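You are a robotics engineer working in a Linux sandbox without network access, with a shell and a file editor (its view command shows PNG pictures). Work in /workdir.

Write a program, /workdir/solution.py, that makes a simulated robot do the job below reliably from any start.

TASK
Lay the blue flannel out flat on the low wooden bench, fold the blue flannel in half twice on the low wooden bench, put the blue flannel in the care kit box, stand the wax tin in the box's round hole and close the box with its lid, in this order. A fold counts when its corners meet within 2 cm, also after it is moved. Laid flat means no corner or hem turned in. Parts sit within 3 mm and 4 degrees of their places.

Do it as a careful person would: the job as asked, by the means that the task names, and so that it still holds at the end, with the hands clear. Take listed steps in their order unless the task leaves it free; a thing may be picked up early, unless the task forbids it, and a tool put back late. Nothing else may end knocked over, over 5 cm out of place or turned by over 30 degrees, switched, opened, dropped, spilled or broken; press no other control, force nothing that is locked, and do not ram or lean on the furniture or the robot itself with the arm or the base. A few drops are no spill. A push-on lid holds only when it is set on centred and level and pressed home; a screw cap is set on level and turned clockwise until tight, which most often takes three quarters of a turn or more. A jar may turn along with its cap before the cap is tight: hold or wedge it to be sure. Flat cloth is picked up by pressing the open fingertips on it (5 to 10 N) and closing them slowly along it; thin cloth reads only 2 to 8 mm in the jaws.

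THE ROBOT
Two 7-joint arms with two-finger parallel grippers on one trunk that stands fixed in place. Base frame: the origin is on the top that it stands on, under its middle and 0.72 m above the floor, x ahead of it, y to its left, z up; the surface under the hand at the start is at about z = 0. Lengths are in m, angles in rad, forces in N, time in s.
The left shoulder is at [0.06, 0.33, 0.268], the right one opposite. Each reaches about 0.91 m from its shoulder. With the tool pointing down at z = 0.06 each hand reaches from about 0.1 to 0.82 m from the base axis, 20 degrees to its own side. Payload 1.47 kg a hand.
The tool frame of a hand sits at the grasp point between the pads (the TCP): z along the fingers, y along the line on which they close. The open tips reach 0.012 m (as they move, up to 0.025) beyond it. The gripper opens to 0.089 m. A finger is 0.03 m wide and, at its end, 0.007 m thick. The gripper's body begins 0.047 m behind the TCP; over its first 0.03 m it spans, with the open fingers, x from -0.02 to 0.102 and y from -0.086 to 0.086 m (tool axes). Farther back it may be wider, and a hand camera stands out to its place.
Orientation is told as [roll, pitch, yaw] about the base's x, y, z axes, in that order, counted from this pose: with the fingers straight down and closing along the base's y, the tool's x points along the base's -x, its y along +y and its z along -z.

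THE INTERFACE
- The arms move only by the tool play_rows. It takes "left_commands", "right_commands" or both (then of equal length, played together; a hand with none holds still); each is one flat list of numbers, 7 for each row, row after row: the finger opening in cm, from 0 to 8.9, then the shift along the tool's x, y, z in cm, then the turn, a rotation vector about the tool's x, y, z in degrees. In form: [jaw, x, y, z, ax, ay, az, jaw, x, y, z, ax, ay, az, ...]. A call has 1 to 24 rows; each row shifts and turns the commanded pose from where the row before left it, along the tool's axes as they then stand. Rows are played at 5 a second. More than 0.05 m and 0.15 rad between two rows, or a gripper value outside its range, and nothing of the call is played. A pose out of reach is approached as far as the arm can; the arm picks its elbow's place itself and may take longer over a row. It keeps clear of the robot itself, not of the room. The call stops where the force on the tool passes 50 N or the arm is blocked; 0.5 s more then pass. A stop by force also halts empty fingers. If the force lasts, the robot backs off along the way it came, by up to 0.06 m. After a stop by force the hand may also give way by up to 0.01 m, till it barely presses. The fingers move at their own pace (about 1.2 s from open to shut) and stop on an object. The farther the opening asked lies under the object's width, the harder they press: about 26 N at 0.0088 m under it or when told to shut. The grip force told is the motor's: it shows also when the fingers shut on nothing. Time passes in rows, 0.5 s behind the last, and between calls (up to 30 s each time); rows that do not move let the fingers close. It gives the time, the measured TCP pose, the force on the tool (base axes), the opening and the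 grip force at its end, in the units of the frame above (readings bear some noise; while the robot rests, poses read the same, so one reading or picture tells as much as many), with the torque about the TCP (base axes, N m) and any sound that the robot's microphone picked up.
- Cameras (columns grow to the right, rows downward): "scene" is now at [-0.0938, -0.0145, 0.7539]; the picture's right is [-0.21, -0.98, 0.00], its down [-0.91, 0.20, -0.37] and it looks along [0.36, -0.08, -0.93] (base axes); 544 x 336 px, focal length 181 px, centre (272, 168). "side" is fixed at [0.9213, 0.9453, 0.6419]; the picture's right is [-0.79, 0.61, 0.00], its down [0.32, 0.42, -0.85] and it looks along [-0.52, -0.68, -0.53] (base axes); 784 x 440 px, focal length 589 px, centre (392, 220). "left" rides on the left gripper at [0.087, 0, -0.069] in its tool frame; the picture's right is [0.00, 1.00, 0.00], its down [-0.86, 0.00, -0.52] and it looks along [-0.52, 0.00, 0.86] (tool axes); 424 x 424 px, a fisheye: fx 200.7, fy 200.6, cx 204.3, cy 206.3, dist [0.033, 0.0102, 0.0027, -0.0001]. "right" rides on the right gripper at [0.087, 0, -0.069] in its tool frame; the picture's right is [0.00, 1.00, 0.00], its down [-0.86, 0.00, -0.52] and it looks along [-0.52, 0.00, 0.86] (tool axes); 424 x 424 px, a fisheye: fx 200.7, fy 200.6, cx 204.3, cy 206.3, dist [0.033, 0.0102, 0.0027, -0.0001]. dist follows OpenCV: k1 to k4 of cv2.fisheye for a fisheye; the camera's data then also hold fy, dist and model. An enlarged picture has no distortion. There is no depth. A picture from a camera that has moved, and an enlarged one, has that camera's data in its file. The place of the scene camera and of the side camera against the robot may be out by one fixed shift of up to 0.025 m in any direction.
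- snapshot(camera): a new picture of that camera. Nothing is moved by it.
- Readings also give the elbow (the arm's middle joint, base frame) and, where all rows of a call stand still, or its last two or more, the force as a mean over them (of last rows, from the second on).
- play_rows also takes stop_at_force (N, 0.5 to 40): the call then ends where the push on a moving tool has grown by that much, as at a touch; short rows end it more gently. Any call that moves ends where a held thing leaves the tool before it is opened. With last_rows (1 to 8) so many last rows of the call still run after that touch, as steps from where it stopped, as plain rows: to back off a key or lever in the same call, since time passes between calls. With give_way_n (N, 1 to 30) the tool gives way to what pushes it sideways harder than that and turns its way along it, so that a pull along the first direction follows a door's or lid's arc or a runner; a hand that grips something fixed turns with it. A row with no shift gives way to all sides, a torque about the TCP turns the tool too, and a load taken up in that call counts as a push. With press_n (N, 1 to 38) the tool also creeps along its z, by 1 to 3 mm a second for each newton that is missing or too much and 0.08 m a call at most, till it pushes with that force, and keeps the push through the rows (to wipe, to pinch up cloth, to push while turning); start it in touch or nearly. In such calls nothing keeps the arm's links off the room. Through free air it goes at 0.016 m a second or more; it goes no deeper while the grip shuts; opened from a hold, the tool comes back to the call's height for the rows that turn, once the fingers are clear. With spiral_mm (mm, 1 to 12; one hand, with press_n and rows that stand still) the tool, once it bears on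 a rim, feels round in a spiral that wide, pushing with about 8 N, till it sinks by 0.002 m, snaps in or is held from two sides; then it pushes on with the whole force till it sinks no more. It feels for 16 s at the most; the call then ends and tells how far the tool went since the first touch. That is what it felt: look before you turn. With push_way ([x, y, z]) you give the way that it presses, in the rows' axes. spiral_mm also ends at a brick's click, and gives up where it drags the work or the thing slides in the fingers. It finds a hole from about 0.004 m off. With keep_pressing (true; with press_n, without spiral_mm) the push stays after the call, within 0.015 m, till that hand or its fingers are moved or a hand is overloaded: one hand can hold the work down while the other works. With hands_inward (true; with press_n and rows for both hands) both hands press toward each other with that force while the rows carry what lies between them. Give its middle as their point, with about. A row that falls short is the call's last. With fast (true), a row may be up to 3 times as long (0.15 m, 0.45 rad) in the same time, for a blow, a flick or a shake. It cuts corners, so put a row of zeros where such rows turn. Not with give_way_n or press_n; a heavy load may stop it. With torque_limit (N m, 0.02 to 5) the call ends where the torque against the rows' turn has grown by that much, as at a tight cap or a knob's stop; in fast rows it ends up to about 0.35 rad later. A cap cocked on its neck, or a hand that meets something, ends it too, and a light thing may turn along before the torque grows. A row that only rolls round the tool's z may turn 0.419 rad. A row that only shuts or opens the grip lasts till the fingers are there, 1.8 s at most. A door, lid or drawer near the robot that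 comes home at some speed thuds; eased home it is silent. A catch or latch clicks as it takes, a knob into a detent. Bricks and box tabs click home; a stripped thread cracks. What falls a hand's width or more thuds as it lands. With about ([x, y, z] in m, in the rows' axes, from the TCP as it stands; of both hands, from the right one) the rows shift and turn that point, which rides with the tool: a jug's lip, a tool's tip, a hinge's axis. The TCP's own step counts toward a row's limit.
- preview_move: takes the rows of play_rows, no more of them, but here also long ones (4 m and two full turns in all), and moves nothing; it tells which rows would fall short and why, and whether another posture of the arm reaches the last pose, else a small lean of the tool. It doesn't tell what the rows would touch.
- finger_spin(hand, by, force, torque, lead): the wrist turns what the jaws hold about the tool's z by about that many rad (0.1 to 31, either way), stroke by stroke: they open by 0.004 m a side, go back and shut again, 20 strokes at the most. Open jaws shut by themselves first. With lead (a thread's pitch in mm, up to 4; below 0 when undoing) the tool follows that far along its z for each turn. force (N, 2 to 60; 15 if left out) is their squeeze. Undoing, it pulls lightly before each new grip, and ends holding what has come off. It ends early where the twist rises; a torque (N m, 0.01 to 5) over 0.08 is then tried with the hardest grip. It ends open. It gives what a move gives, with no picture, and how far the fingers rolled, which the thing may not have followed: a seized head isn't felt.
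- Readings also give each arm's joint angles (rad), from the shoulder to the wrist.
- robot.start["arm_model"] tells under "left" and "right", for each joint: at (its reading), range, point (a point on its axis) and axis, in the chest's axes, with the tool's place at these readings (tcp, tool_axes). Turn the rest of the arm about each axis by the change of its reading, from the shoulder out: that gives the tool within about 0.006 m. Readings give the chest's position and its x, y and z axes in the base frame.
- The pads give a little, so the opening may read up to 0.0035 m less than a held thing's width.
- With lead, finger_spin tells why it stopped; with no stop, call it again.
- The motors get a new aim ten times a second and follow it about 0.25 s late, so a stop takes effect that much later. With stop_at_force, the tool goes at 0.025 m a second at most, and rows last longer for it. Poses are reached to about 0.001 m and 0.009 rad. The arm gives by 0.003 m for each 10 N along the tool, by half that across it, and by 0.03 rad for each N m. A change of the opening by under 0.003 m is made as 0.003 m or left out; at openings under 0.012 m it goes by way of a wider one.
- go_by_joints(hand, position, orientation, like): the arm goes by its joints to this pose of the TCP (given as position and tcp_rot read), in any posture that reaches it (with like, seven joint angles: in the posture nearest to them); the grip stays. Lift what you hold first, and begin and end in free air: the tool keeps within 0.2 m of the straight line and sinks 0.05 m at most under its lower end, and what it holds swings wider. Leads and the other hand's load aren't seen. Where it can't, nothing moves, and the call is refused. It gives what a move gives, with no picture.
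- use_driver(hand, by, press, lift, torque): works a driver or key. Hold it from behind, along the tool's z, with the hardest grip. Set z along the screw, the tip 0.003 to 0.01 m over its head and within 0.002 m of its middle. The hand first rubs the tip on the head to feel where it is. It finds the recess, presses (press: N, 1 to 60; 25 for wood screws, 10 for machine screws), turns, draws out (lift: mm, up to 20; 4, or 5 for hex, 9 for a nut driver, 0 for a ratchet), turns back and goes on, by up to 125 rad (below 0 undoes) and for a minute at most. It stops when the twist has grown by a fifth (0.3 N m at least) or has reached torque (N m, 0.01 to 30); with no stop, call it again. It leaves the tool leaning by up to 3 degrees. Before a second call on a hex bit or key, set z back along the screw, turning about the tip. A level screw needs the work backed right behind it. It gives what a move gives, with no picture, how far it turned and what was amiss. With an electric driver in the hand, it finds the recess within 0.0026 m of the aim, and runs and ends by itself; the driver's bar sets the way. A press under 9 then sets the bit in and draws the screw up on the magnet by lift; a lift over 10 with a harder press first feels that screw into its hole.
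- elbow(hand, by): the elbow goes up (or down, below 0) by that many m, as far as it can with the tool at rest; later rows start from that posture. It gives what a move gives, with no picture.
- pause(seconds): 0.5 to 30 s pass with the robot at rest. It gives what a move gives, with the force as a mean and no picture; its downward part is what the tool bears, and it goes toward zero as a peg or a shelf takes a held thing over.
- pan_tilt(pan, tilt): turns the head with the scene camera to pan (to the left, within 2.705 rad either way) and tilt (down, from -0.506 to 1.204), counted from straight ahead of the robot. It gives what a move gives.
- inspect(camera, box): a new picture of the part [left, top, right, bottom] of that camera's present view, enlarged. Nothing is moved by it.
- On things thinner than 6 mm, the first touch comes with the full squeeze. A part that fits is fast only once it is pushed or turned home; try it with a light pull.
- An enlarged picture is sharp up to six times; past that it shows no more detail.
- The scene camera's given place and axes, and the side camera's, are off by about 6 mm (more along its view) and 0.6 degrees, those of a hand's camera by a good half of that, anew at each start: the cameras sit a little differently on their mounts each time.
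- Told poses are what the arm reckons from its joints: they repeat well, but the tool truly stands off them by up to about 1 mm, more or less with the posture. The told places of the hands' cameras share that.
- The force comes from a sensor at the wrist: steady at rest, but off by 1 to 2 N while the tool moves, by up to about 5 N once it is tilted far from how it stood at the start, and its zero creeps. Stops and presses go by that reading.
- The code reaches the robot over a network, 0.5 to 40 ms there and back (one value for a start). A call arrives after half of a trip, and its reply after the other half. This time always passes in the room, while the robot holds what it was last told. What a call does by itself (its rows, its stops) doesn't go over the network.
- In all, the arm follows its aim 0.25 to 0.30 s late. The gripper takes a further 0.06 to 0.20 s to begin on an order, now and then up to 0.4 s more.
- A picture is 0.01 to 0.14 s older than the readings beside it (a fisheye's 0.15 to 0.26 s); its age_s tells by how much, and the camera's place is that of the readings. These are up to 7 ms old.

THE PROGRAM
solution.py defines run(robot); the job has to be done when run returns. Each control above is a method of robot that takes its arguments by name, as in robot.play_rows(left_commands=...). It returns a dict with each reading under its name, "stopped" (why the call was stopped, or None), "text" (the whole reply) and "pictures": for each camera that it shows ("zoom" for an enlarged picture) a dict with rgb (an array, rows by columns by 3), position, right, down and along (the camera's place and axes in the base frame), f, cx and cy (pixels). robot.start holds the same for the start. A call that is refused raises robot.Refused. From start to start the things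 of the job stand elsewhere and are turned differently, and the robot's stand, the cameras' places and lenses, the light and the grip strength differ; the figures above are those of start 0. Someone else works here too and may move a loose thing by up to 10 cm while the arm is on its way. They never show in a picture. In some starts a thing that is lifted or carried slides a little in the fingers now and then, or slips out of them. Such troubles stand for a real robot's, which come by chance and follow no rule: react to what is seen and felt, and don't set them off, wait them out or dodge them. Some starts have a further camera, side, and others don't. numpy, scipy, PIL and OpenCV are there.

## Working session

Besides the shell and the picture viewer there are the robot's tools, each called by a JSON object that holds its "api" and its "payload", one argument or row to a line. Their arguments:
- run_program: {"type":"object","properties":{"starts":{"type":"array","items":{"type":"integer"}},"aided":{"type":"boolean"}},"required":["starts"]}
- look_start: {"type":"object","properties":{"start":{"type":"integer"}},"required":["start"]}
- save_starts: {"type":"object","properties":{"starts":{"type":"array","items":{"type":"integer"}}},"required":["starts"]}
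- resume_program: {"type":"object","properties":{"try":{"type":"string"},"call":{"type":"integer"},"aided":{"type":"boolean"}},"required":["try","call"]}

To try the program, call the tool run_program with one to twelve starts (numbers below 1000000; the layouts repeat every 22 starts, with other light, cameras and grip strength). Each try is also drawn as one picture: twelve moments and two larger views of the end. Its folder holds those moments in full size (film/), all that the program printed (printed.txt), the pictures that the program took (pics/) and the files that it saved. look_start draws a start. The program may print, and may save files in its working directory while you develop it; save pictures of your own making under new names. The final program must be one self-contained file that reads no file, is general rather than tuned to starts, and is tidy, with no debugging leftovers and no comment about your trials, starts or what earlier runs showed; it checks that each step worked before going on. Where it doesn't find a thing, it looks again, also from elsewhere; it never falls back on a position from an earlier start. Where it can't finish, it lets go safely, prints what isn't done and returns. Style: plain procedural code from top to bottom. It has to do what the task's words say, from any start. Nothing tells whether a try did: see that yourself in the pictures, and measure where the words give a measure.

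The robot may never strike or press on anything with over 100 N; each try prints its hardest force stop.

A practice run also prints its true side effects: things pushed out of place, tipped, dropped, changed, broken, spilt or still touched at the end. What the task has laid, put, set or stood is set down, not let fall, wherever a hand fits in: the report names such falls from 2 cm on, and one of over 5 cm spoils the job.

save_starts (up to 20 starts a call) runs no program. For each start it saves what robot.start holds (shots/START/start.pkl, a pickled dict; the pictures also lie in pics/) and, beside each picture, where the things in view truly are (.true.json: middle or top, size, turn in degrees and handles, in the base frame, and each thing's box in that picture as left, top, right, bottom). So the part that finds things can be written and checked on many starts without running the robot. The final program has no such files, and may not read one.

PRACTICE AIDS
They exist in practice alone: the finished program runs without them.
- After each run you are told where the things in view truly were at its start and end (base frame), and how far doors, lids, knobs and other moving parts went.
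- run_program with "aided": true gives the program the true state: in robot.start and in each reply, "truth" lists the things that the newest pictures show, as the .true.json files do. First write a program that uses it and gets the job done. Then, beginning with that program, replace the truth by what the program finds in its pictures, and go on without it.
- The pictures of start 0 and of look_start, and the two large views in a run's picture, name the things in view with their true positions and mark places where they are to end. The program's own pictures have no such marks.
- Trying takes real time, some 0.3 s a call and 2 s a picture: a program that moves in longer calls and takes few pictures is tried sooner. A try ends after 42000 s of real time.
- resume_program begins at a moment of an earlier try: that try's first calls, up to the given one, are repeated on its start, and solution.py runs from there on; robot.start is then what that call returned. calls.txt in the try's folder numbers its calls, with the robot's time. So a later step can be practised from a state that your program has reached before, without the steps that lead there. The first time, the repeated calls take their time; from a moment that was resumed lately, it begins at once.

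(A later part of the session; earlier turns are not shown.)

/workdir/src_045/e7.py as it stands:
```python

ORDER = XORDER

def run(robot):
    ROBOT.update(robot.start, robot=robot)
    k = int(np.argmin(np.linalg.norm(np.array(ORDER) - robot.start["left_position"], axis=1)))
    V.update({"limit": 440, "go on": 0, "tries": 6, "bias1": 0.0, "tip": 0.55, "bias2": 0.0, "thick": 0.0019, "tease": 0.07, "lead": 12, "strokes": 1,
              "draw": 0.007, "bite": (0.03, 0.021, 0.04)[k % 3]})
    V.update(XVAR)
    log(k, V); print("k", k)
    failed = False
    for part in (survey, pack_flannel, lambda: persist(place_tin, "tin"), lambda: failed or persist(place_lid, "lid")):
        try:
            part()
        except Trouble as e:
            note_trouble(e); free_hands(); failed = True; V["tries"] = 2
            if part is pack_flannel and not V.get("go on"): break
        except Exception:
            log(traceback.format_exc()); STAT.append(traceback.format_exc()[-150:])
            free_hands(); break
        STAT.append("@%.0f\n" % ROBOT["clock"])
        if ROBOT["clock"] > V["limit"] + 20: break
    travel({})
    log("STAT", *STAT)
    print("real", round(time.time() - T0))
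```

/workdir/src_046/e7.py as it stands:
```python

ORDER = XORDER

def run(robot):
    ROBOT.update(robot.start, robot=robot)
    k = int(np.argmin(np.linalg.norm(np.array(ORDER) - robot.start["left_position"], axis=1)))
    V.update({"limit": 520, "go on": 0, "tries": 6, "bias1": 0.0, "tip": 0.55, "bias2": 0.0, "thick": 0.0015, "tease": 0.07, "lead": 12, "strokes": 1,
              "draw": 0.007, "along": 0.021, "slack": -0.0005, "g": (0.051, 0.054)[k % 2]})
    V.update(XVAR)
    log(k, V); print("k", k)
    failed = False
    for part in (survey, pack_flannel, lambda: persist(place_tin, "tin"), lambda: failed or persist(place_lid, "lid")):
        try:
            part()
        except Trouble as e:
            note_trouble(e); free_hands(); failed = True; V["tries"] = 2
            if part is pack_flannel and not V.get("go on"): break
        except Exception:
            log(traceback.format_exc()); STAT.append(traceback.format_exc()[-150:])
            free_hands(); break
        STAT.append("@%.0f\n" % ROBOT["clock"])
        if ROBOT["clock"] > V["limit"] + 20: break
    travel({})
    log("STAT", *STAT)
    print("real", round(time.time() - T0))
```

View /tmp/a.png

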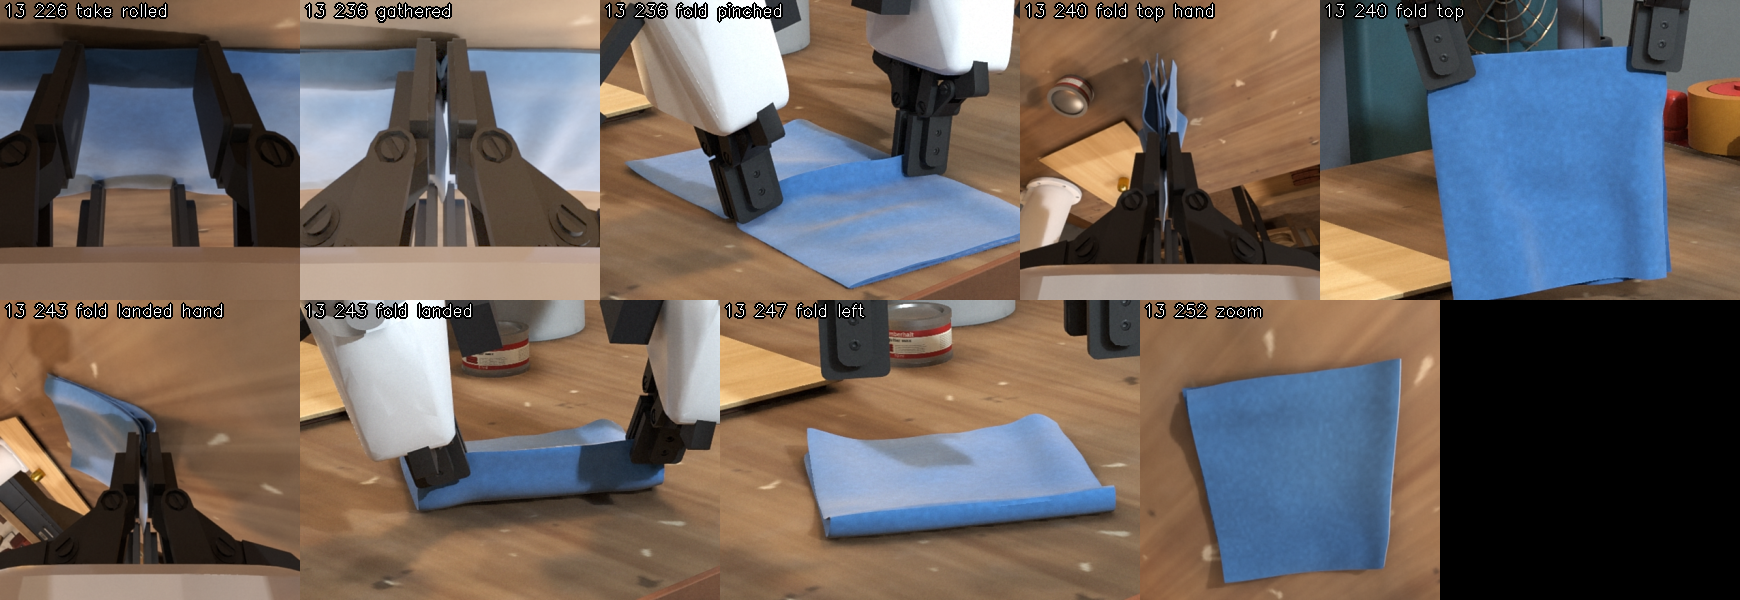

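```bash
cd /workdir && ls && wc -l src/*.py && cat build.py && cat src/e7.py && cat src/l7.py
```

```text
build.py
bz.py
cfeat.py
cfit.py
corners028.pkl
cornerset.py
cornv.py
cpair.py
cs.py
curl.py
cview.py
cz.py
dev.py
dog.py
ed.py
f1data.py
f2acc.py
f2cent.py
f2data.py
f2err.py
flatf.py
folderr.py
foldf.py
g1.py
g2.py
g3.py
gath.py
geo.py
gripv.py
heapv.py
inhand.py
j.py
lab.sh
lay.py
lidh.py
m.py
mkresume.py
mock.py
ov.py
pairf.py
phase.py
pics
pr.py
raw.py
runs
second.py
seq.py
shear.py
shearq.py
shots
sides.py
solution.py
src
src_027
src_028
src_029
src_032
src_033
src_037
src_038
src_039
src_040
src_043
src_044
src_045
src_046
src_048
src_053
st.sh
start0
strokez.py
t_fold.py
takev.py
teasev.py
ten.py
tentd.py
tinf.py
tinh.py
tinv.py
tipd.py
tipe.py
tipf.py
tipg.py
tools_ov.py
tops.py
topv.py
v
zoomg.py
    90 src/base.py
   689 src/clothact.py
   197 src/clothvis.py
   140 src/devlog.py
    45 src/e1.py
    30 src/e2.py
   108 src/e3.py
    20 src/e4.py
   155 src/e5.py
    92 src/e6.py
    24 src/e7.py
    85 src/e8.py
    99 src/e9.py
   134 src/find.py
    24 src/head.py
    28 src/l1.py
    44 src/l2.py
    34 src/l3.py
    86 src/l4.py
    73 src/l5.py
    56 src/l6.py
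    16 src/l7.py
   311 src/motion.py
   150 src/plan.py
   213 src/rigid.py
   178 src/rigidact.py
    10 src/state.py
   125 src/vis.py
  3256 total
import sys,pickle,ast
main=sys.argv[1]; starts=[int(a) for a in sys.argv[2:]]
import os
parts=['head','devlog','vis','clothvis','motion','rigid','plan','find','clothact','rigidact']+(['state'] if main[0]=='l' else [])+[main]
s='\n'.join(open(f'/workdir/src/{p}.py').read() for p in parts)
s=s.replace('XORDER',str([pickle.load(open(f'/workdir/shots/{i}/start.pkl','rb'))['left_position'] for i in starts]))
s=s.replace('XVAR',os.environ.get('VAR','{}'))
ast.parse(s); open('/workdir/solution.py','w').write(s)


def run(robot):
    ROBOT.update(robot.start, robot=robot)
    k = int(round(1e4 * sum(robot.start["left_position"] + robot.start["right_position"])))
    V.update({"limit": 275, "more": 50, "go on": 0, "tries": 6, "thick": 0.0015, "tease": 0.07, "lead": 12, "draw": 0.007, "along": 0.021,
              **({"lift": 0.03, "in": 0.018, "z": 0.004}, {"lift": 0.037, "in": 0.018, "z": 0.004}, {"lift": 0.03, "in": 0.022, "z": 0.003})[k % 3]})
    V.update(XVAR)
    log(k, V); STAT.append("\n variant %d" % (k % 3))
    failed = False
    for part in (survey, pack_flannel, lambda: persist(place_tin, "tin"), lambda: failed or persist(place_lid, "lid")):
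        try:
            part()
        except Trouble as e:
            note_trouble(e); free_hands(); failed = True; V["tries"] = 2
            if part is pack_flannel and not V.get("go on"): break
        except Exception:
            log(traceback.format_exc()); STAT.append(traceback.format_exc()[-150:])
            free_hands(); break
        STAT.append("@%.0f\n" % ROBOT["clock"])
        if ROBOT["clock"] > V["limit"] + 20: break
    travel({})
    log("STAT", *STAT)
    print("real", round(time.time() - T0))

def run(robot):
    restore(robot)
    V.update({"in": 0.010, "drag": 0, "roll": 0.15, "low": 0.03, "tip": 0.55, "draw": 0.007, "box": 0})
    V.update(XVAR)
    try:
        view = see_flannel(0.33)
        fold_second(view)
        view = see_flannel(0.26); cloth_stat(folds_shown(view), view); stack_stat()
        if V["box"]:
            into_box(view)
            view = see_flannel(0.26); cloth_stat(folds_shown(view), view); stack_stat()
    except Trouble as e:
        note_trouble(e); free_hands()
    log("STAT", *STAT)
    print(*STAT, "real", round(time.time() - T0))
```

```bash
cd /workdir && cat src/clothact.py | head -520
```

```text
# ---------------------------------------------------------------- gripping the flannel

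def come_down(grips):
    """From above onto the flannel, ready to stop at anything hard."""
    must(move({hand: changed(grip, z=0.05) for hand, grip in grips.items()}, jaw_step=0.02))
    if move(grips, step=0.01, stop_at_force=12):
        must(move(grips, step=0.005, stop_at_force=12))


def wait_for_grip(hands):
    for _ in range(2):
        if min(ROBOT[hand + "_grasp_force"] for hand in hands) < 15:
            call("pause", seconds=0.6)
    note_bite(hands)


def shut(hand, p):
    must(move({hand: changed(p, jaw=0)}, rest=2))
    wait_for_grip([hand])


def squeeze(tracks, press):
    """Presses the open fingertips on the cloth and shuts them along it."""
    if play({hand: track[:1] * 2 + track for hand, track in tracks.items()}, press_n=press):
        play({hand: [changed(measured(hand), jaw=min(p[6], width(hand))) for p in track] for hand, track in tracks.items()}, press_n=press)
    wait_for_grip(tracks)


def with_opening(p, jaw):
    """The pose with another opening and the fingertips as high as before: wide open, the fingers reach less far."""
    return np.r_[p[:3] + tool_axes(p)[:, 2] * np.interp(jaw, (0.04, 0.06, 0.075, OPEN), (0, 0.004, 0.008, 0.013)), p[3:6], jaw]


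def levelled(grips):
    """Presses the open fingertips on the cloth; returns the grips rolled so that both fingers of each hand bear alike."""
    come_down({hand: with_opening(grip, grip[6]) for hand, grip in grips.items()})
    free = {hand: np.array(ROBOT[hand + "_torque"]) for hand in grips}
    for _ in range(2):
        play({hand: [with_opening(grip, grip[6])] * 4 for hand, grip in grips.items()}, press_n=7)
        twist = {hand: (ROBOT[hand + "_torque"] - free[hand])[:2] @ heading(grip[3]) for hand, grip in grips.items()}
        log("twist", twist)
        grips = {hand: tipped(grip, -left_of(heading(grip[3])), 0.04 * twist[hand]) for hand, grip in grips.items()}
    return grips


def shutting(grip):
    return [with_opening(grip, jaw) for jaw in (*np.linspace(grip[6], 0.013, 4), 0)]


def gather(grips, press=7):
    """Pushes the flannel up into a ridge between the fingertips."""
    squeeze({hand: shutting(grip) for hand, grip in levelled(grips).items()}, press)


def skim(grips, most):
    """Gathers the top of the flannel alone, with no more push than it takes. A hand that gets too little tries again a
    little farther in, one that gets too much tries clear of the ridge that it has made."""
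    for thickest in (most, most, most, 0.012):
        STAT.append("skim")
        gather(grips, 4.5)
        ways = {hand: left_of(heading(grip[3])) for hand, grip in grips.items()}
        grips = {hand: changed(grip, xy=grip[:2] + ways[hand] * np.copysign(0.023 if width(hand) > most else 0.005, ways[hand] @ (AT["flannel"] - grip[:2])))
                 for hand, grip in grips.items() if not 0.00195 < width(hand) < thickest}
        if not grips:
            return
        let_go(grips, 0.035)
    raise Trouble("the fingers caught nothing")


def scoop(hand, grip, inward):
    """One finger pushes the edge of the layers up against the other, which holds them down and gives way a little, so that
    the top layer doesn't bunch."""
    jaws = np.r_[np.arange(grip[6], 0.0125, -0.005), 0, 0]
    shares = np.minimum((grip[6] - jaws) / (grip[6] - 0.007), 1)
    come_down({hand: grip})
    squeeze({hand: [changed(grip, xy=grip[:2] + inward * share * ((grip[6] - 0.007) / 2 + V["draw"]), jaw=jaw) for jaw, share in zip(jaws, shares)]}, 8)


def let_go(hands, opening=0.04, press=3):
    """Opens the fingers while they press, which flattens what they held, and draws the hands up."""
    jaws = [0, 0, 0, *np.linspace(0.0133, opening, round(opening / 0.013))]
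    play({hand: [with_opening(measured(hand), jaw) for jaw in jaws] for hand in hands}, press_n=press)
    up = {hand: [changed(measured(hand), z=0.035, jaw=opening), leaned(hand, changed(measured(hand), z=0.1, jaw=opening, toward=(0, 0)))] for hand in hands}
    if move(up, step=[0.015, 0.04]):
        must(move(up, step=[0.015, 0.04]))


def free_hands():
    """Sets down whatever the hands hold, opens them and raises them, away from the other arm's shoulder."""
    for hand in sorted(HANDS, key=lambda hand: np.linalg.norm(measured(hand)[:2] - SHOULDER[other(hand)])):
        if holds(hand) and not holds(other(hand)):
            move({hand: changed(measured(hand), z=0.007)}, step=0.02, stop_at_force=5)
        if JAW[hand] == 0:
            move({hand: changed(measured(hand), jaw=width(hand) + 0.025)}, rest=2)
        p = measured(hand)
        out = p[:2] - SHOULDER[other(hand)]
        if p[2] < 0.09 or np.linalg.norm(out) < 0.22:
            clear = changed(p, xy=p[:2] + unit(out) * max(0.26 - np.linalg.norm(out), 0), z=max(p[2], 0.12), toward=(0, 0))
            move({hand: leaned(hand, clear)}, step=0.02, stop_at_force=20)


# ---------------------------------------------------------------- laying the flannel flat
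# A corner has its point, its two hems, and a side: which of them leads to the corner that the other hand takes.

def carried(p, pivot, to, turn):
    """A pose after the flannel has been turned about the pivot and brought with it to another place."""
    return np.r_[to + spun(p[:2] - pivot, turn), p[2], p[3] + turn, spun(p[4:6], turn), p[6]]


def carried_corner(corner, to):
    """A gripped corner as it lies when the hand has gone on to another pose."""
    grip, turn = corner["grip"], to[3] - corner["grip"][3]
    return dict(corner, grip=to, point=to[:2] + spun(corner["point"] - grip[:2], turn), hems=spun(corner["hems"], turn))


def with_grip(corner, misses):
    """The corner with a grip across a hem, short of the tip, the outer finger just off the cloth and the inner one clear of
    folds. After a miss it is the other hem, after more the bite is wider."""
    side, wider = corner["side"], 0.01 * min(misses // 2, 2)
    side ^= int(corner["runs"][1 - side] < min(40, corner["runs"][side])) ^ misses % 2
    hem = corner["hems"][side]
    return dict(corner, grip=pose(corner["point"] + V["along"] * hem + (0.015 + wider / 2) * left_of(hem) * (1 - 2 * side), 0.007, angle_of(hem), 0.04 + wider))


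def dragged(hand, corner, anchor):
    """The hand's pose when it has dragged a gripped corner away from the anchor."""
    end = drag_end(hand, anchor, corner["grip"][:2])
    return pose(end, 0.02, corner["grip"][3] + wrap(angle_of(anchor - end) - angle_of(corner["hems"].sum(0))), 0)


def spread_plan(corners, first, held):
    """The paths of both hands till the flannel lies at the work place, or None. The first hand brings its corner to held
    before the other takes its own."""
    trailing = 1 - 2 * corners["right"]["side"]
    centre, along = work_place(trailing)
    back = trailing * left_of(along)
    line = centre - back * (SIDE / 2 - 0.012)
    taken = {**corners, first: carried_corner(corners[first], held)}
    across = unit(taken["left"]["grip"][:2] - taken["right"]["grip"][:2])
    half, paths = (SIDE - sum((corner["grip"][:2] - corner["point"]) @ corner["hems"][corner["side"]] for corner in taken.values())) / 2, {}
    for hand, sign in zip(HANDS, (1, -1)):
        grip, hem = taken[hand]["grip"], taken[hand]["hems"][taken[hand]["side"]]
        yaw = grip[3] + wrap(angle_of(-sign * across) - angle_of(hem)) + wrap(angle_of(along) - angle_of(across))
        taking = [corners[hand]["grip"], held, held] if hand == first else [changed(grip, z=ABSENT), changed(grip, z=0.1), grip]
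        paths[hand] = taking + [changed(grip, xy=grip[:2] - 0.008 * sign * across, z=0.12, jaw=0),
                                pose(line + 0.36 * back + (half - 0.024) * sign * along, 0.275, yaw, 0), pose(line + half * sign * along, 0.01, yaw, 0)]
    paths = best_turns(paths)
    return paths and {"paths": paths, "centre": centre, "along": along, "back": back, "line": line,
                      "halves": half + np.array([-0.029, -0.02, -0.013, -0.008, -0.004, -0.001, 0.002, 0.0045, 0.007])}


def tease(corners):
    """Presses shut fingertips on the very tips of corners and draws them out of the heap, clear of its pleats."""
    paths = {}
    for hand, corner in corners.items():
        out, straighter = -unit(corner["hems"].sum(0)), int(np.argmax(corner["runs"]))
        way = spun(-corner["hems"][straighter], 0.8 - 1.6 * straighter)
        choices = [free_stretch(hand, corner["point"] - 0.005 * out, spun(way, turn), V["tease"] - 0.02 * abs(turn), -5, 0.015) for turn in (0, 0.4, -0.4, 0.8, -0.8, 1.2, -1.2)]
        paths[hand] = max(choices, key=lambda path: np.linalg.norm(path[2] - path[1]) if path else -1)
        STAT.append("tease %s%s(%d,%d):%.0f" % (hand[0], corner_name(corner["point"]), *corner["runs"], 1000 * np.linalg.norm(paths[hand][2] - paths[hand][1]) if paths[hand] else -1))
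    if len(paths) > 1 and all(paths.values()):
        before, after = (np.linalg.norm((paths["left"][k] - paths["right"][k])[:2]) for k in (1, 2))
        share = np.clip((0.272 - before) / max(after - before, 0.001), 0.4, 1)
        STAT.append("share%.2f" % share)
        paths = {hand: [*path[:2], path[1] + share * (path[2] - path[1])] for hand, path in paths.items()}
    if not stroke(paths, 5) and len(paths) > 1:
        STAT.append("singly")
        for hand, path in paths.items():
            stroke({hand: path}, 5)


def take_corner(hand, corner, misses):
    """Tells whether the fingers got a sound bite. They don't shut on more than one layer: that would tangle the flannel."""
    grip = corner["grip"]
    travel({hand: changed(grip, z=0.1)})
    come_down({hand: grip})
    play({hand: [grip] * 4}, press_n=7)
    STAT.append("(%d,%d)z%.1f" % (*corner["runs"], 1000 * measured(hand)[2]))
    if measured(hand)[2] > V["thick"] + 0.0005 * misses:
        must(move({hand: leaned(hand, changed(grip, z=0.1, toward=(0, 0)))}))
        tease({hand: corner})
        return False
    squeeze({hand: list(np.linspace(changed(grip, z=measured(hand)[2]), changed(grip, z=measured(hand)[2], jaw=0), 5))}, 7)
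    if 0.0017 < width(hand) < 0.012:
        return True
    let_go([hand], grip[6])
    return False


def first_corner(view, misses):
    """Chooses two neighbouring corners. Returns the hand that takes the surer one, the corners, the plan, and whether the
    second has to be looked for again once the first has been pulled."""
    found, outline = corners_around("left", view["outline"])
    lid_gaps = point_gaps(outline, footprint("lid"))
    under_lid = lid_gaps.min() < 0.012
    for doubt, a, b in neighbours(found, outline)[:8]:
        for corners in sorted(({"left": a, "right": b}, {"left": b, "right": a}), key=lambda c: -pair_room(c["left"]["point"], c["right"]["point"])):
            corners = {hand: with_grip(corner, misses) for hand, corner in corners.items()}
            room = {hand: min(finger_room(corner["grip"]) - 0.002, reach_room(hand, corner["point"], 0.04) + 0.02) for hand, corner in corners.items()}
            first = min(HANDS, key=lambda hand: corners[hand]["doubt"] + 100 * (room[hand] < 0) + 3.5 * (hand == "right")
                        + 8 * (under_lid and np.linalg.norm(corners[hand]["point"] - outline[lid_gaps.argmin()]) < 0.12))
            if room[first] < 0 or corners[first]["doubt"] > 4.5:
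                continue
            grip, away = corners[first]["grip"], corners[first]["grip"][:2] - corners[other(first)]["grip"][:2]
            if not under_lid and room[other(first)] > 0 and doubt < 6.5 and pair_room(corners["left"]["point"], corners["right"]["point"]) > -0.06:
                for pull in np.maximum(np.array([0.14, 0.18, 0.21, 0.24]) - np.linalg.norm(away), 0):
                    held = changed(grip, xy=grip[:2] + unit(away) * pull, z=0.012, jaw=0)
                    plan = finger_room(held) > 0 and spread_plan(corners, first, held)
                    if plan:
                        note_pair(corners, first, held)
                        return first, corners, plan, pull > 0.045
            tail = lid_gaps.argmin() if under_lid else np.linalg.norm(outline - grip[:2], axis=1).argmax()
            held = dragged(first, corners[first], outline[tail])
            moved = carried_corner(corners[first], held)
            hem = unit(moved["hems"].sum(0) + moved["hems"][moved["side"]])
            corners[other(first)] = with_grip({"point": moved["point"] + 0.28 * hem, "hems": np.array([-hem, -hem]), "runs": (0, 0), "side": 1 - moved["side"]}, 0)
            plan = spread_plan(corners, first, held)
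            log("pair", doubt, first, corners, held, bool(plan))
            if plan:
                note_pair(corners, first, held)
                return first, corners, plan, True
    raise Trouble("no corner can be taken")


def second_corner(first, corner, near, misses):
    """Looks with the free hand for the neighbour of the corner that the first hand holds."""
    hand, choices = other(first), []
    for found, side in product(corners_around(hand, rectangle(near, 0, (0.21, 0.21)))[0], (0, 1)):
        chord = corner["point"] - found["point"]
        misfit = max(np.linalg.norm(chord) - 0.305, 0) * 200 + max(0.23 - np.linalg.norm(chord), 0) * 20 + 2.5 * (1 - found["hems"][side] @ unit(chord))
        choices.append((found["doubt"] + misfit + 10 * min(np.linalg.norm(found["point"] - near), 0.1) + (side == corner["side"]), dict(found, side=side)))
    for (doubt, found), more in product(sorted(choices, key=lambda choice: choice[0]), (0, 1)):
        if doubt < 8 and np.linalg.norm(corner["point"] - found["point"]) > 0.12:
            corners = {first: dict(corner, side=1 - found["side"]), hand: with_grip(found, misses + more)}
            plan = finger_room(corners[hand]["grip"]) > 0.002 and reach_room(hand, found["point"], 0.04) > -0.02 and spread_plan(corners, first, corner["grip"])
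            log("second", doubt, corners[hand], bool(plan))
            if plan:
                note_pair(corners, first, corner["grip"])
                return corners, plan
    raise Trouble("no second corner can be taken")


def trail(hand, end):
    """Lays what hangs from one hand out in a line, from above the anchor to the end."""
    must(move({hand: [leaned(hand, changed(end, xy=hanging_anchor(hand), z=0.3)), end]}, step=0.035))
    AT["flannel"] = (hanging_anchor(hand) + end[:2]) / 2


def hanging_anchor(hand):
    return work_place(-1)[0] + np.array([0.04, -0.17] if hand == "left" else [0.0, 0.19])


def pull_taut(plan):
    """Moves the raised hands apart till the hem between them pulls; returns half their distance."""
    tops, along = {hand: path[4] for hand, path in plan["paths"].items()}, plan["along"]
    middle, pulls = (tops["left"][:2] + tops["right"][:2]) / 2, []
    for half in plan["halves"]:
        must(move({hand: leaned(hand, changed(tops[hand], xy=middle + sign * along * half)) for hand, sign in zip(HANDS, (1, -1))}))
        pulls.append((np.array(ROBOT["right_wrist_force"]) - ROBOT["left_wrist_force"])[:2] @ along / 2)
< truncated lines 261-276 >
... xy=plan["line"] + back * behind + sign * along * half, z=z))
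                      for behind, z in plan.get("descent", ((0.22, 0.237), (0.03, 0.022), (0, 0.007)))] for hand, sign in zip(HANDS, (1, -1))}, step=0.03))
    let_go(HANDS)
    AT["flannel"], AT["hem"], AT["creases"] = plan["centre"], -back, plan.get("creases", [])


def spread(view, misses, teased):
    """Takes the flannel by two neighbouring corners and lays it out; tells what came of it. Where one slips, the other is kept."""
    first, corners, plan, look_again = first_corner(view, misses)
    pleated = {hand: corner for hand, corner in corners.items() if "doubt" in corner and min(corner["runs"]) < (52, 32, 0)[min(teased, 2)]}
    if pleated and view["area"] < 0.9 * SIDE**2:
        tease(pleated)
        return "teased"
    path = plan["paths"][first]
    corner, near = dict(corners[first], grip=path[0]), corners[other(first)]["point"]
    if not take_corner(first, corner, misses):
        return "missed"
    misses = 0
    must(move({first: [changed(p, z=0.012 + 0.018 * look_again, jaw=0) for p in path[:2]] + [path[1]]}, step=0.025))
    for _ in range(4):
        if look_again:
            corners, plan = second_corner(first, carried_corner(corner, measured(first)), near, misses)
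        hand, look_again, corner = other(first), True, dict(corner, side=corners[first]["side"])
        corners = {first: corner, hand: dict(corners[hand], grip=plan["paths"][hand][2])}
        near = corners[hand]["point"]
        if not take_corner(hand, corners[hand], misses):
            misses += 1
            continue
        try:
            lay_out(plan)
            return "spread"
        except Trouble:
            STAT.append("slip")
            if holds("left") == holds("right"):
                raise
        first = "left" if holds("left") else "right"
        corner = corners[first]
        move({other(first): leaned(other(first), changed(measured(other(first)), z=max(measured(other(first))[2], 0.12), jaw=0.04))})
        travel({})
        end = dragged(first, carried_corner(corner, measured(first)), hanging_anchor(first))
        end[3] = within_turn(first, end[:2], end[3])
        trail(first, end)
        near = end[:2] + 0.26 * unit(hanging_anchor(first) - end[:2])
    raise Trouble("the flannel would not spread")


def peel_plan(view, out):
    """Two places on the flannel along the side that faces out, and the hands' paths from there to the work place; or None."""
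    spots, reach = view["points"][cv2.distanceTransform(view["mask"], cv2.DIST_L2, 3) > 24][::3, :2], view["outline"] @ out
    bared = 2 * np.clip(np.ptp(reach) - 0.15, 0, 0.014) * (len(AT.get("creases", [])) == 1)
    spots = spots[spots @ out < reach.max() - 0.024 - bared]
    if not len(spots):
        return None
    ends = np.array([spots[(spots @ (out + 0.7 * sign * left_of(out))).argmax()] for sign in (1, -1)])
    ends = max(ends, ends[::-1], key=lambda ends: pair_room(*ends))
    across, half = unit(ends[0] - ends[1]), np.linalg.norm(ends[0] - ends[1]) / 2
    if not 0.04 < half < 0.135:
        return None
    trailing = -np.sign(left_of(across) @ out)
    centre, along = work_place(trailing)
    back, turn = trailing * left_of(along), wrap(angle_of(along) - angle_of(across))
    line, lean = centre - back * (SIDE / 2 - 0.03), np.clip(10 * (0.075 - half), 0, 0.25)
    for askew in sorted(product((0, 1.1, -1.1), repeat=2), key=np.linalg.norm):
        paths = {}
        for hand, end, sign, by in zip(HANDS, ends, (1, -1), askew):
            yaw = angle_of(-sign * across) + by
            grip = leaned(hand, pose(end, 0.005, yaw, 0.035, -lean * heading(yaw)))
            top, down = (leaned(hand, pose(line + behind * back + half * sign * along, z, yaw + turn, 0, -lean * heading(yaw + turn)))
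                         for behind, z in ((0.36, 0.34), (0, 0.01)))
            paths[hand] = [changed(grip, z=0.1), grip, grip, leaned(hand, changed(grip, z=0.16, jaw=0)), top, down]
        paths = all(finger_room(path[1]) > 0.002 and reach_room(hand, path[1][:2], 0.04) > 0 for hand, path in paths.items()) and best_turns(paths)
        if paths:
            STAT.append("askew%.1f/%.1f" % askew)
            return {"paths": paths, "centre": centre, "along": along, "back": back, "line": line, "halves": np.arange(half - 0.002, 0.137, 0.006),
                    "creases": [spun(way, turn) for way in AT.get("creases", []) if way @ out > -0.7], "descent": ((0.24, 0.27), (0.01, 0.04), (-0.008, 0.025), (0, 0.007))}
    return None


def peel(view):
    """Lifts the flannel by two places of its top layer, so that its folds fall open, and lays it out. It is taken at the
    side opposite its last crease, else at its longest. Tells whether the hands had room to."""
    sides = np.roll(frame_of(view), -1, 0) - frame_of(view)
    outs = np.array([-left_of(unit(side)) for side in sides])
    for k in np.argsort(outs @ (AT["creases"][-1] + AT["creases"][0] / 2) if AT.get("creases") else -np.linalg.norm(sides, axis=1)):
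        plan = peel_plan(view, outs[k])
        if plan:
            STAT.append("peel%.0f/%.0f" % (np.degrees(angle_of(outs[k])), 2000 * plan["halves"][0] + 4))
            travel({hand: path[0] for hand, path in plan["paths"].items()})
            skim({hand: path[1] for hand, path in plan["paths"].items()}, 0.0052 if len(AT.get("creases", [])) == 2 else 0.0033)
            lay_out(plan)
            return True
    return False


def drag_out(view):
    """Lifts the flannel with the left hand, wherever there is room to take it, and lays it down in a line."""
    depth = cv2.distanceTransform(view["mask"], cv2.DIST_L2, 3)
    spots = view["points"][depth > min(28, 0.7 * depth.max())][::7, :2]
    gaps = np.array([point_gaps(spots, thing) for thing in things()])
    gaps[0] = np.abs(gaps[0] + WALL / 2)
    room = np.minimum(gaps.min(0) - 0.035, 0.75 - np.linalg.norm(spots - SHOULDER["left"], axis=1))
    free_corner = view["centre"] - 0.04 * sum(AT.pop("creases", []))
    spot = spots[(np.linalg.norm(spots - view["centre"], axis=1) + 5 * (spots - view["centre"]) @ (free_corner - view["centre"]) + 10 * np.minimum(room, 0)).argmax()]
    grip = best_turn("left", leaned("left", pose(spot, 0.01, angle_of(np.subtract(*frame_of(view)[:2])), 0.035)))
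    travel({"left": changed(grip, z=0.1)})
    skim({"left": grip}, 0.0033)
    must(move({"left": leaned("left", changed(grip, z=0.2, jaw=0))}, step=0.03))
    anchor = hanging_anchor("left")
    end = drag_end("left", anchor, anchor)
    yaw = within_turn("left", end, grip[3])
    must(move({"left": leaned("left", pose((anchor + end) / 2, 0.41, yaw, 0))}, rest=4))
    trail("left", pose(end, 0.008, yaw, 0))
    let_go(["left"])


def stroke(paths, press):
    """Glides shut fingertips over the flannel, which lays over what stands up, then presses and draws them on. Tells
    whether they had room to."""
    paths = all(paths.values()) and (best_turns(paths) if len(paths) > 1 else {hand: best_turn(hand, path) for hand, path in paths.items()})
    if not paths:
        return False
    travel({hand: leaned(hand, changed(path[0], z=0.08)) for hand, path in paths.items()})
    come_down({hand: path[0] for hand, path in paths.items()})
    must(move({hand: path[1] for hand, path in paths.items()}, step=0.008))
    rows = max(7, int(np.linalg.norm([path[2] - path[1] for path in paths.values()], axis=1).max() / 0.007))
    play({hand: [path[1]] * 3 + list(np.linspace(path[1], path[2], rows)) for hand, path in paths.items()}, press_n=press)
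    must(move({hand: [changed(measured(hand), z=0.04), leaned(hand, changed(measured(hand), z=0.1, jaw=0.04))] for hand in paths}))
    return True


def free_stretch(hand, start, way, length, lead=0, height=0.007):
    """Where a stroke comes down to a height, lead millimetres along its way, and the ends of as much of it as there is
    room for; or None."""
    stops = [leaned(hand, pose(start + 0.001 * k * way, 0.005, angle_of(way) + np.pi / 2, 0)) for k in range(min(lead, 0), round(1000 * length) + 1)]
    stops = stops[:np.cumprod([finger_room(p) > 0.002 and reach_room(hand, p[:2], 0.06) > 0 for p in stops]).sum()]
    return stops and [changed(stops[:max(lead, 0) + 1][-1], z=height), stops[:max(-lead, 0) + 1][-1], stops[-1]]


def smooth(view, done):
    """Strokes the two corners of a hem outward; done holds the ways that the stroked hems faced. First comes the hem that
    the hands held, which stands up in a ridge and is pushed over inward before it is drawn out, then the shortest hem,
    then the opposite one."""
    corners, kind = corners_of(view), len(done) % 3
    lengths, outward = side_lengths(corners), np.array([-left_of(unit(side)) for side in np.roll(corners, -1, 0) - corners])
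    for k in np.argsort(lengths if kind == 1 else outward @ (done[-1] if kind else -AT.get("hem", outward[0]))):
        ends, paths = max(corners[[[k, (k + 1) % 4], [(k + 1) % 4, k]]], key=lambda ends: pair_room(*ends)), {}
        for hand, (end, far) in zip(HANDS, (ends, ends[::-1])):
            diagonal, apart = unit(end - corners.mean(0)), unit(end - far)
            if kind:
                paths[hand] = free_stretch(hand, end - 0.012 * diagonal, unit(diagonal + 0.75 * apart), 0.028 + 0.6 * (SIDE - lengths[k]), -30)
            else:
                paths[hand] = free_stretch(hand, end - 0.016 * apart - 0.001 * (V["lead"] + 3) * outward[k], unit(outward[k] + 0.2 * apart),
                                           0.001 * V["lead"] + 0.012 + SIDE - min(lengths[k - 1], lengths[k - 3]), V["lead"], 0.017)
        if stroke(paths, 4):
            STAT.append("hem%d %.0f " % (kind, 1000 * lengths[k]) + "/".join("%s%s:%.0f" % (h[0], corner_name(e), 1000 * np.linalg.norm(paths[h][2][:2] - paths[h][1][:2])) for h, e in zip(HANDS, ends)))
            return done.append(outward[k])
    raise Trouble("no hem can be stroked")


def skew(view):
    """By how much the diagonal from the first corner is longer than the other."""
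    corners = corners_of(view)
    return np.linalg.norm(corners[0] - corners[2]) - np.linalg.norm(corners[1] - corners[3])


def diagonal_turn(view):
    """The direction of the diagonal from the first corner as a doubled angle, so that the other diagonal has the opposite one."""
    corners = corners_of(view)
    return heading(2 * angle_of(corners[0] - corners[2]))


def square_up(view, excess):
    """Stretches the diagonal that is too short: cloth gives on the bias, and the corners of a skewed square don't meet in a fold."""
    corners, k, pull = corners_of(view), int(excess > 0), abs(excess) / 3.1 + 0.0035
    for inset in (0.045, 0.065, 0.085):
        for ends in sorted(corners[[[k, k + 2], [k + 2, k]]], key=lambda ends: -pair_room(*ends)):
            ways = [unit(end - corners.mean(0)) for end in ends]
            if stroke({hand: free_stretch(hand, end - inset * way, way, pull) for hand, end, way in zip(HANDS, ends, ways)}, 5):
                STAT.append("diag %s%s in%.0f pull%.1f" % (corner_name(ends[0]), corner_name(ends[1]), 1000 * inset, 1000 * pull))
                return
    raise Trouble("the flannel can't be pulled square")


# ---------------------------------------------------------------- folding the flannel

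def tipped(p, way, angle):
    """The pose with the wrist tipped along way about the fingertips."""
    return pose_of(p[:3], Rot.from_rotvec(np.r_[left_of(way) * angle, 0]).as_matrix() @ tool_axes(p), p[3], p[6])


def leave_crease(hands, way, ahead, rise, opening):
    """Opens the fingers backward and draws the hands away forward, so that the crease lies down."""
    paths = {}
    for hand in hands:
        p = changed(measured(hand), jaw=0.016)
        closing = tool_axes(p)[:, 1]
        p[:3] -= 0.004 * closing * np.sign(closing[:2] @ way)
        away = changed(p, xy=p[:2] + ahead * way, z=p[2] + rise, jaw=opening)
        paths[hand] = [p, away, leaned(hand, changed(away, z=0.1, toward=(0, 0)))]
    must(move({hand: path[0] for hand, path in paths.items()}, rest=2))
    must(move({hand: path[1:] for hand, path in paths.items()}, step=[0.008, 0.03]))


def fold_plan(grips, low, tip, outlook):
    """The hands' paths for a fold: they take the flannel on the line of the fold, lift it till both halves hang, and lay
    them down together, tipped forward. The half that faces along the way comes to lie underneath."""
    hang = (SIDE - grips["left"][6]) / 2
    landing = ((hang + 0.08, hang + 0.029, 0), (hang - 0.01, hang - 0.015, 0.3 * tip), (0.02 + 0.5 * low, low + 0.011, tip), (0.5 * low - 0.005, low, tip))
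    middle, way, turn = landing_place(grips, landing, outlook)
    pivot, crease, paths = (grips["left"][:2] + grips["right"][:2]) / 2, middle + crease_ahead(grips) * way, {}
    share = next((share for share in (1, 0.8, 0.6, 0.4, 0.2) if all(
        within_reach(hand, tipped(carried(grip, pivot, crease + 0.035 * way, turn), way, share * tip)) for hand, grip in grips.items())), 0)
    STAT.append("way%.0f turn%.0f tip%.2f" % (np.degrees(angle_of(way)), np.degrees(turn), share * tip))
    for hand, grip in grips.items():
        down = [tipped(changed(carried(grip, pivot, crease - behind * way, turn), z=z, jaw=0), way, share * angle) for behind, z, angle in landing]
        top = changed(grip, z=down[0][2], jaw=0)
        paths[hand] = np.array([grip, top, carried(top, pivot, (pivot + crease - landing[0][0] * way) / 2, turn / 2)] + down)
    paths = best_turns(paths)
    if paths is None:
        raise Trouble("the hands have no room to fold")
    log("fold paths", paths, way_gap(paths["left"], paths["right"]))
    return {"paths": paths, "pivot": pivot, "middle": middle, "way": way, "turn": turn}


def fold(plan, take, creases):
    """creases: the ways that the creases face which the flannel has already."""
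    paths = plan["paths"]
    travel({hand: changed(path[0], z=0.1) for hand, path in paths.items()})
    take({hand: path[0] for hand, path in paths.items()})
    for hand, path in paths.items():
        inward = unit(plan["pivot"] - path[0, :2])
        path[:, :2] += spun(inward * ((measured(hand) - path[0])[:2] @ inward - 0.0005), path[:, 3] - path[0, 3])
    spy("fold pinched", np.r_[plan["pivot"], 0.02], 0.17)
    AT["flannel"], AT["creases"] = plan["middle"], [spun(known, plan["turn"]) for known in creases] + [plan["way"]]
    must(move({hand: path[1:4] for hand, path in paths.items()}, step=0.025, rest=2))
    note_bite(paths)
    if creases: note_profile("fold top", np.mean([path[3][:3] for path in paths.values()], 0) - [0, 0, 0.06])
    must(move({hand: path[4:] for hand, path in paths.items()}, step=0.02))
    if creases: note_profile("fold landed", np.r_[plan["middle"], 0.01])
    low = paths["left"][-1, 2]
    leave_crease(HANDS, plan["way"], 0.031 + 0.5 * low, min(0.017 - low, 0.006), 0.036)
    if creases: spy("fold left", np.r_[plan["middle"], 0.01], 0.15)


def take_single(grips):
```

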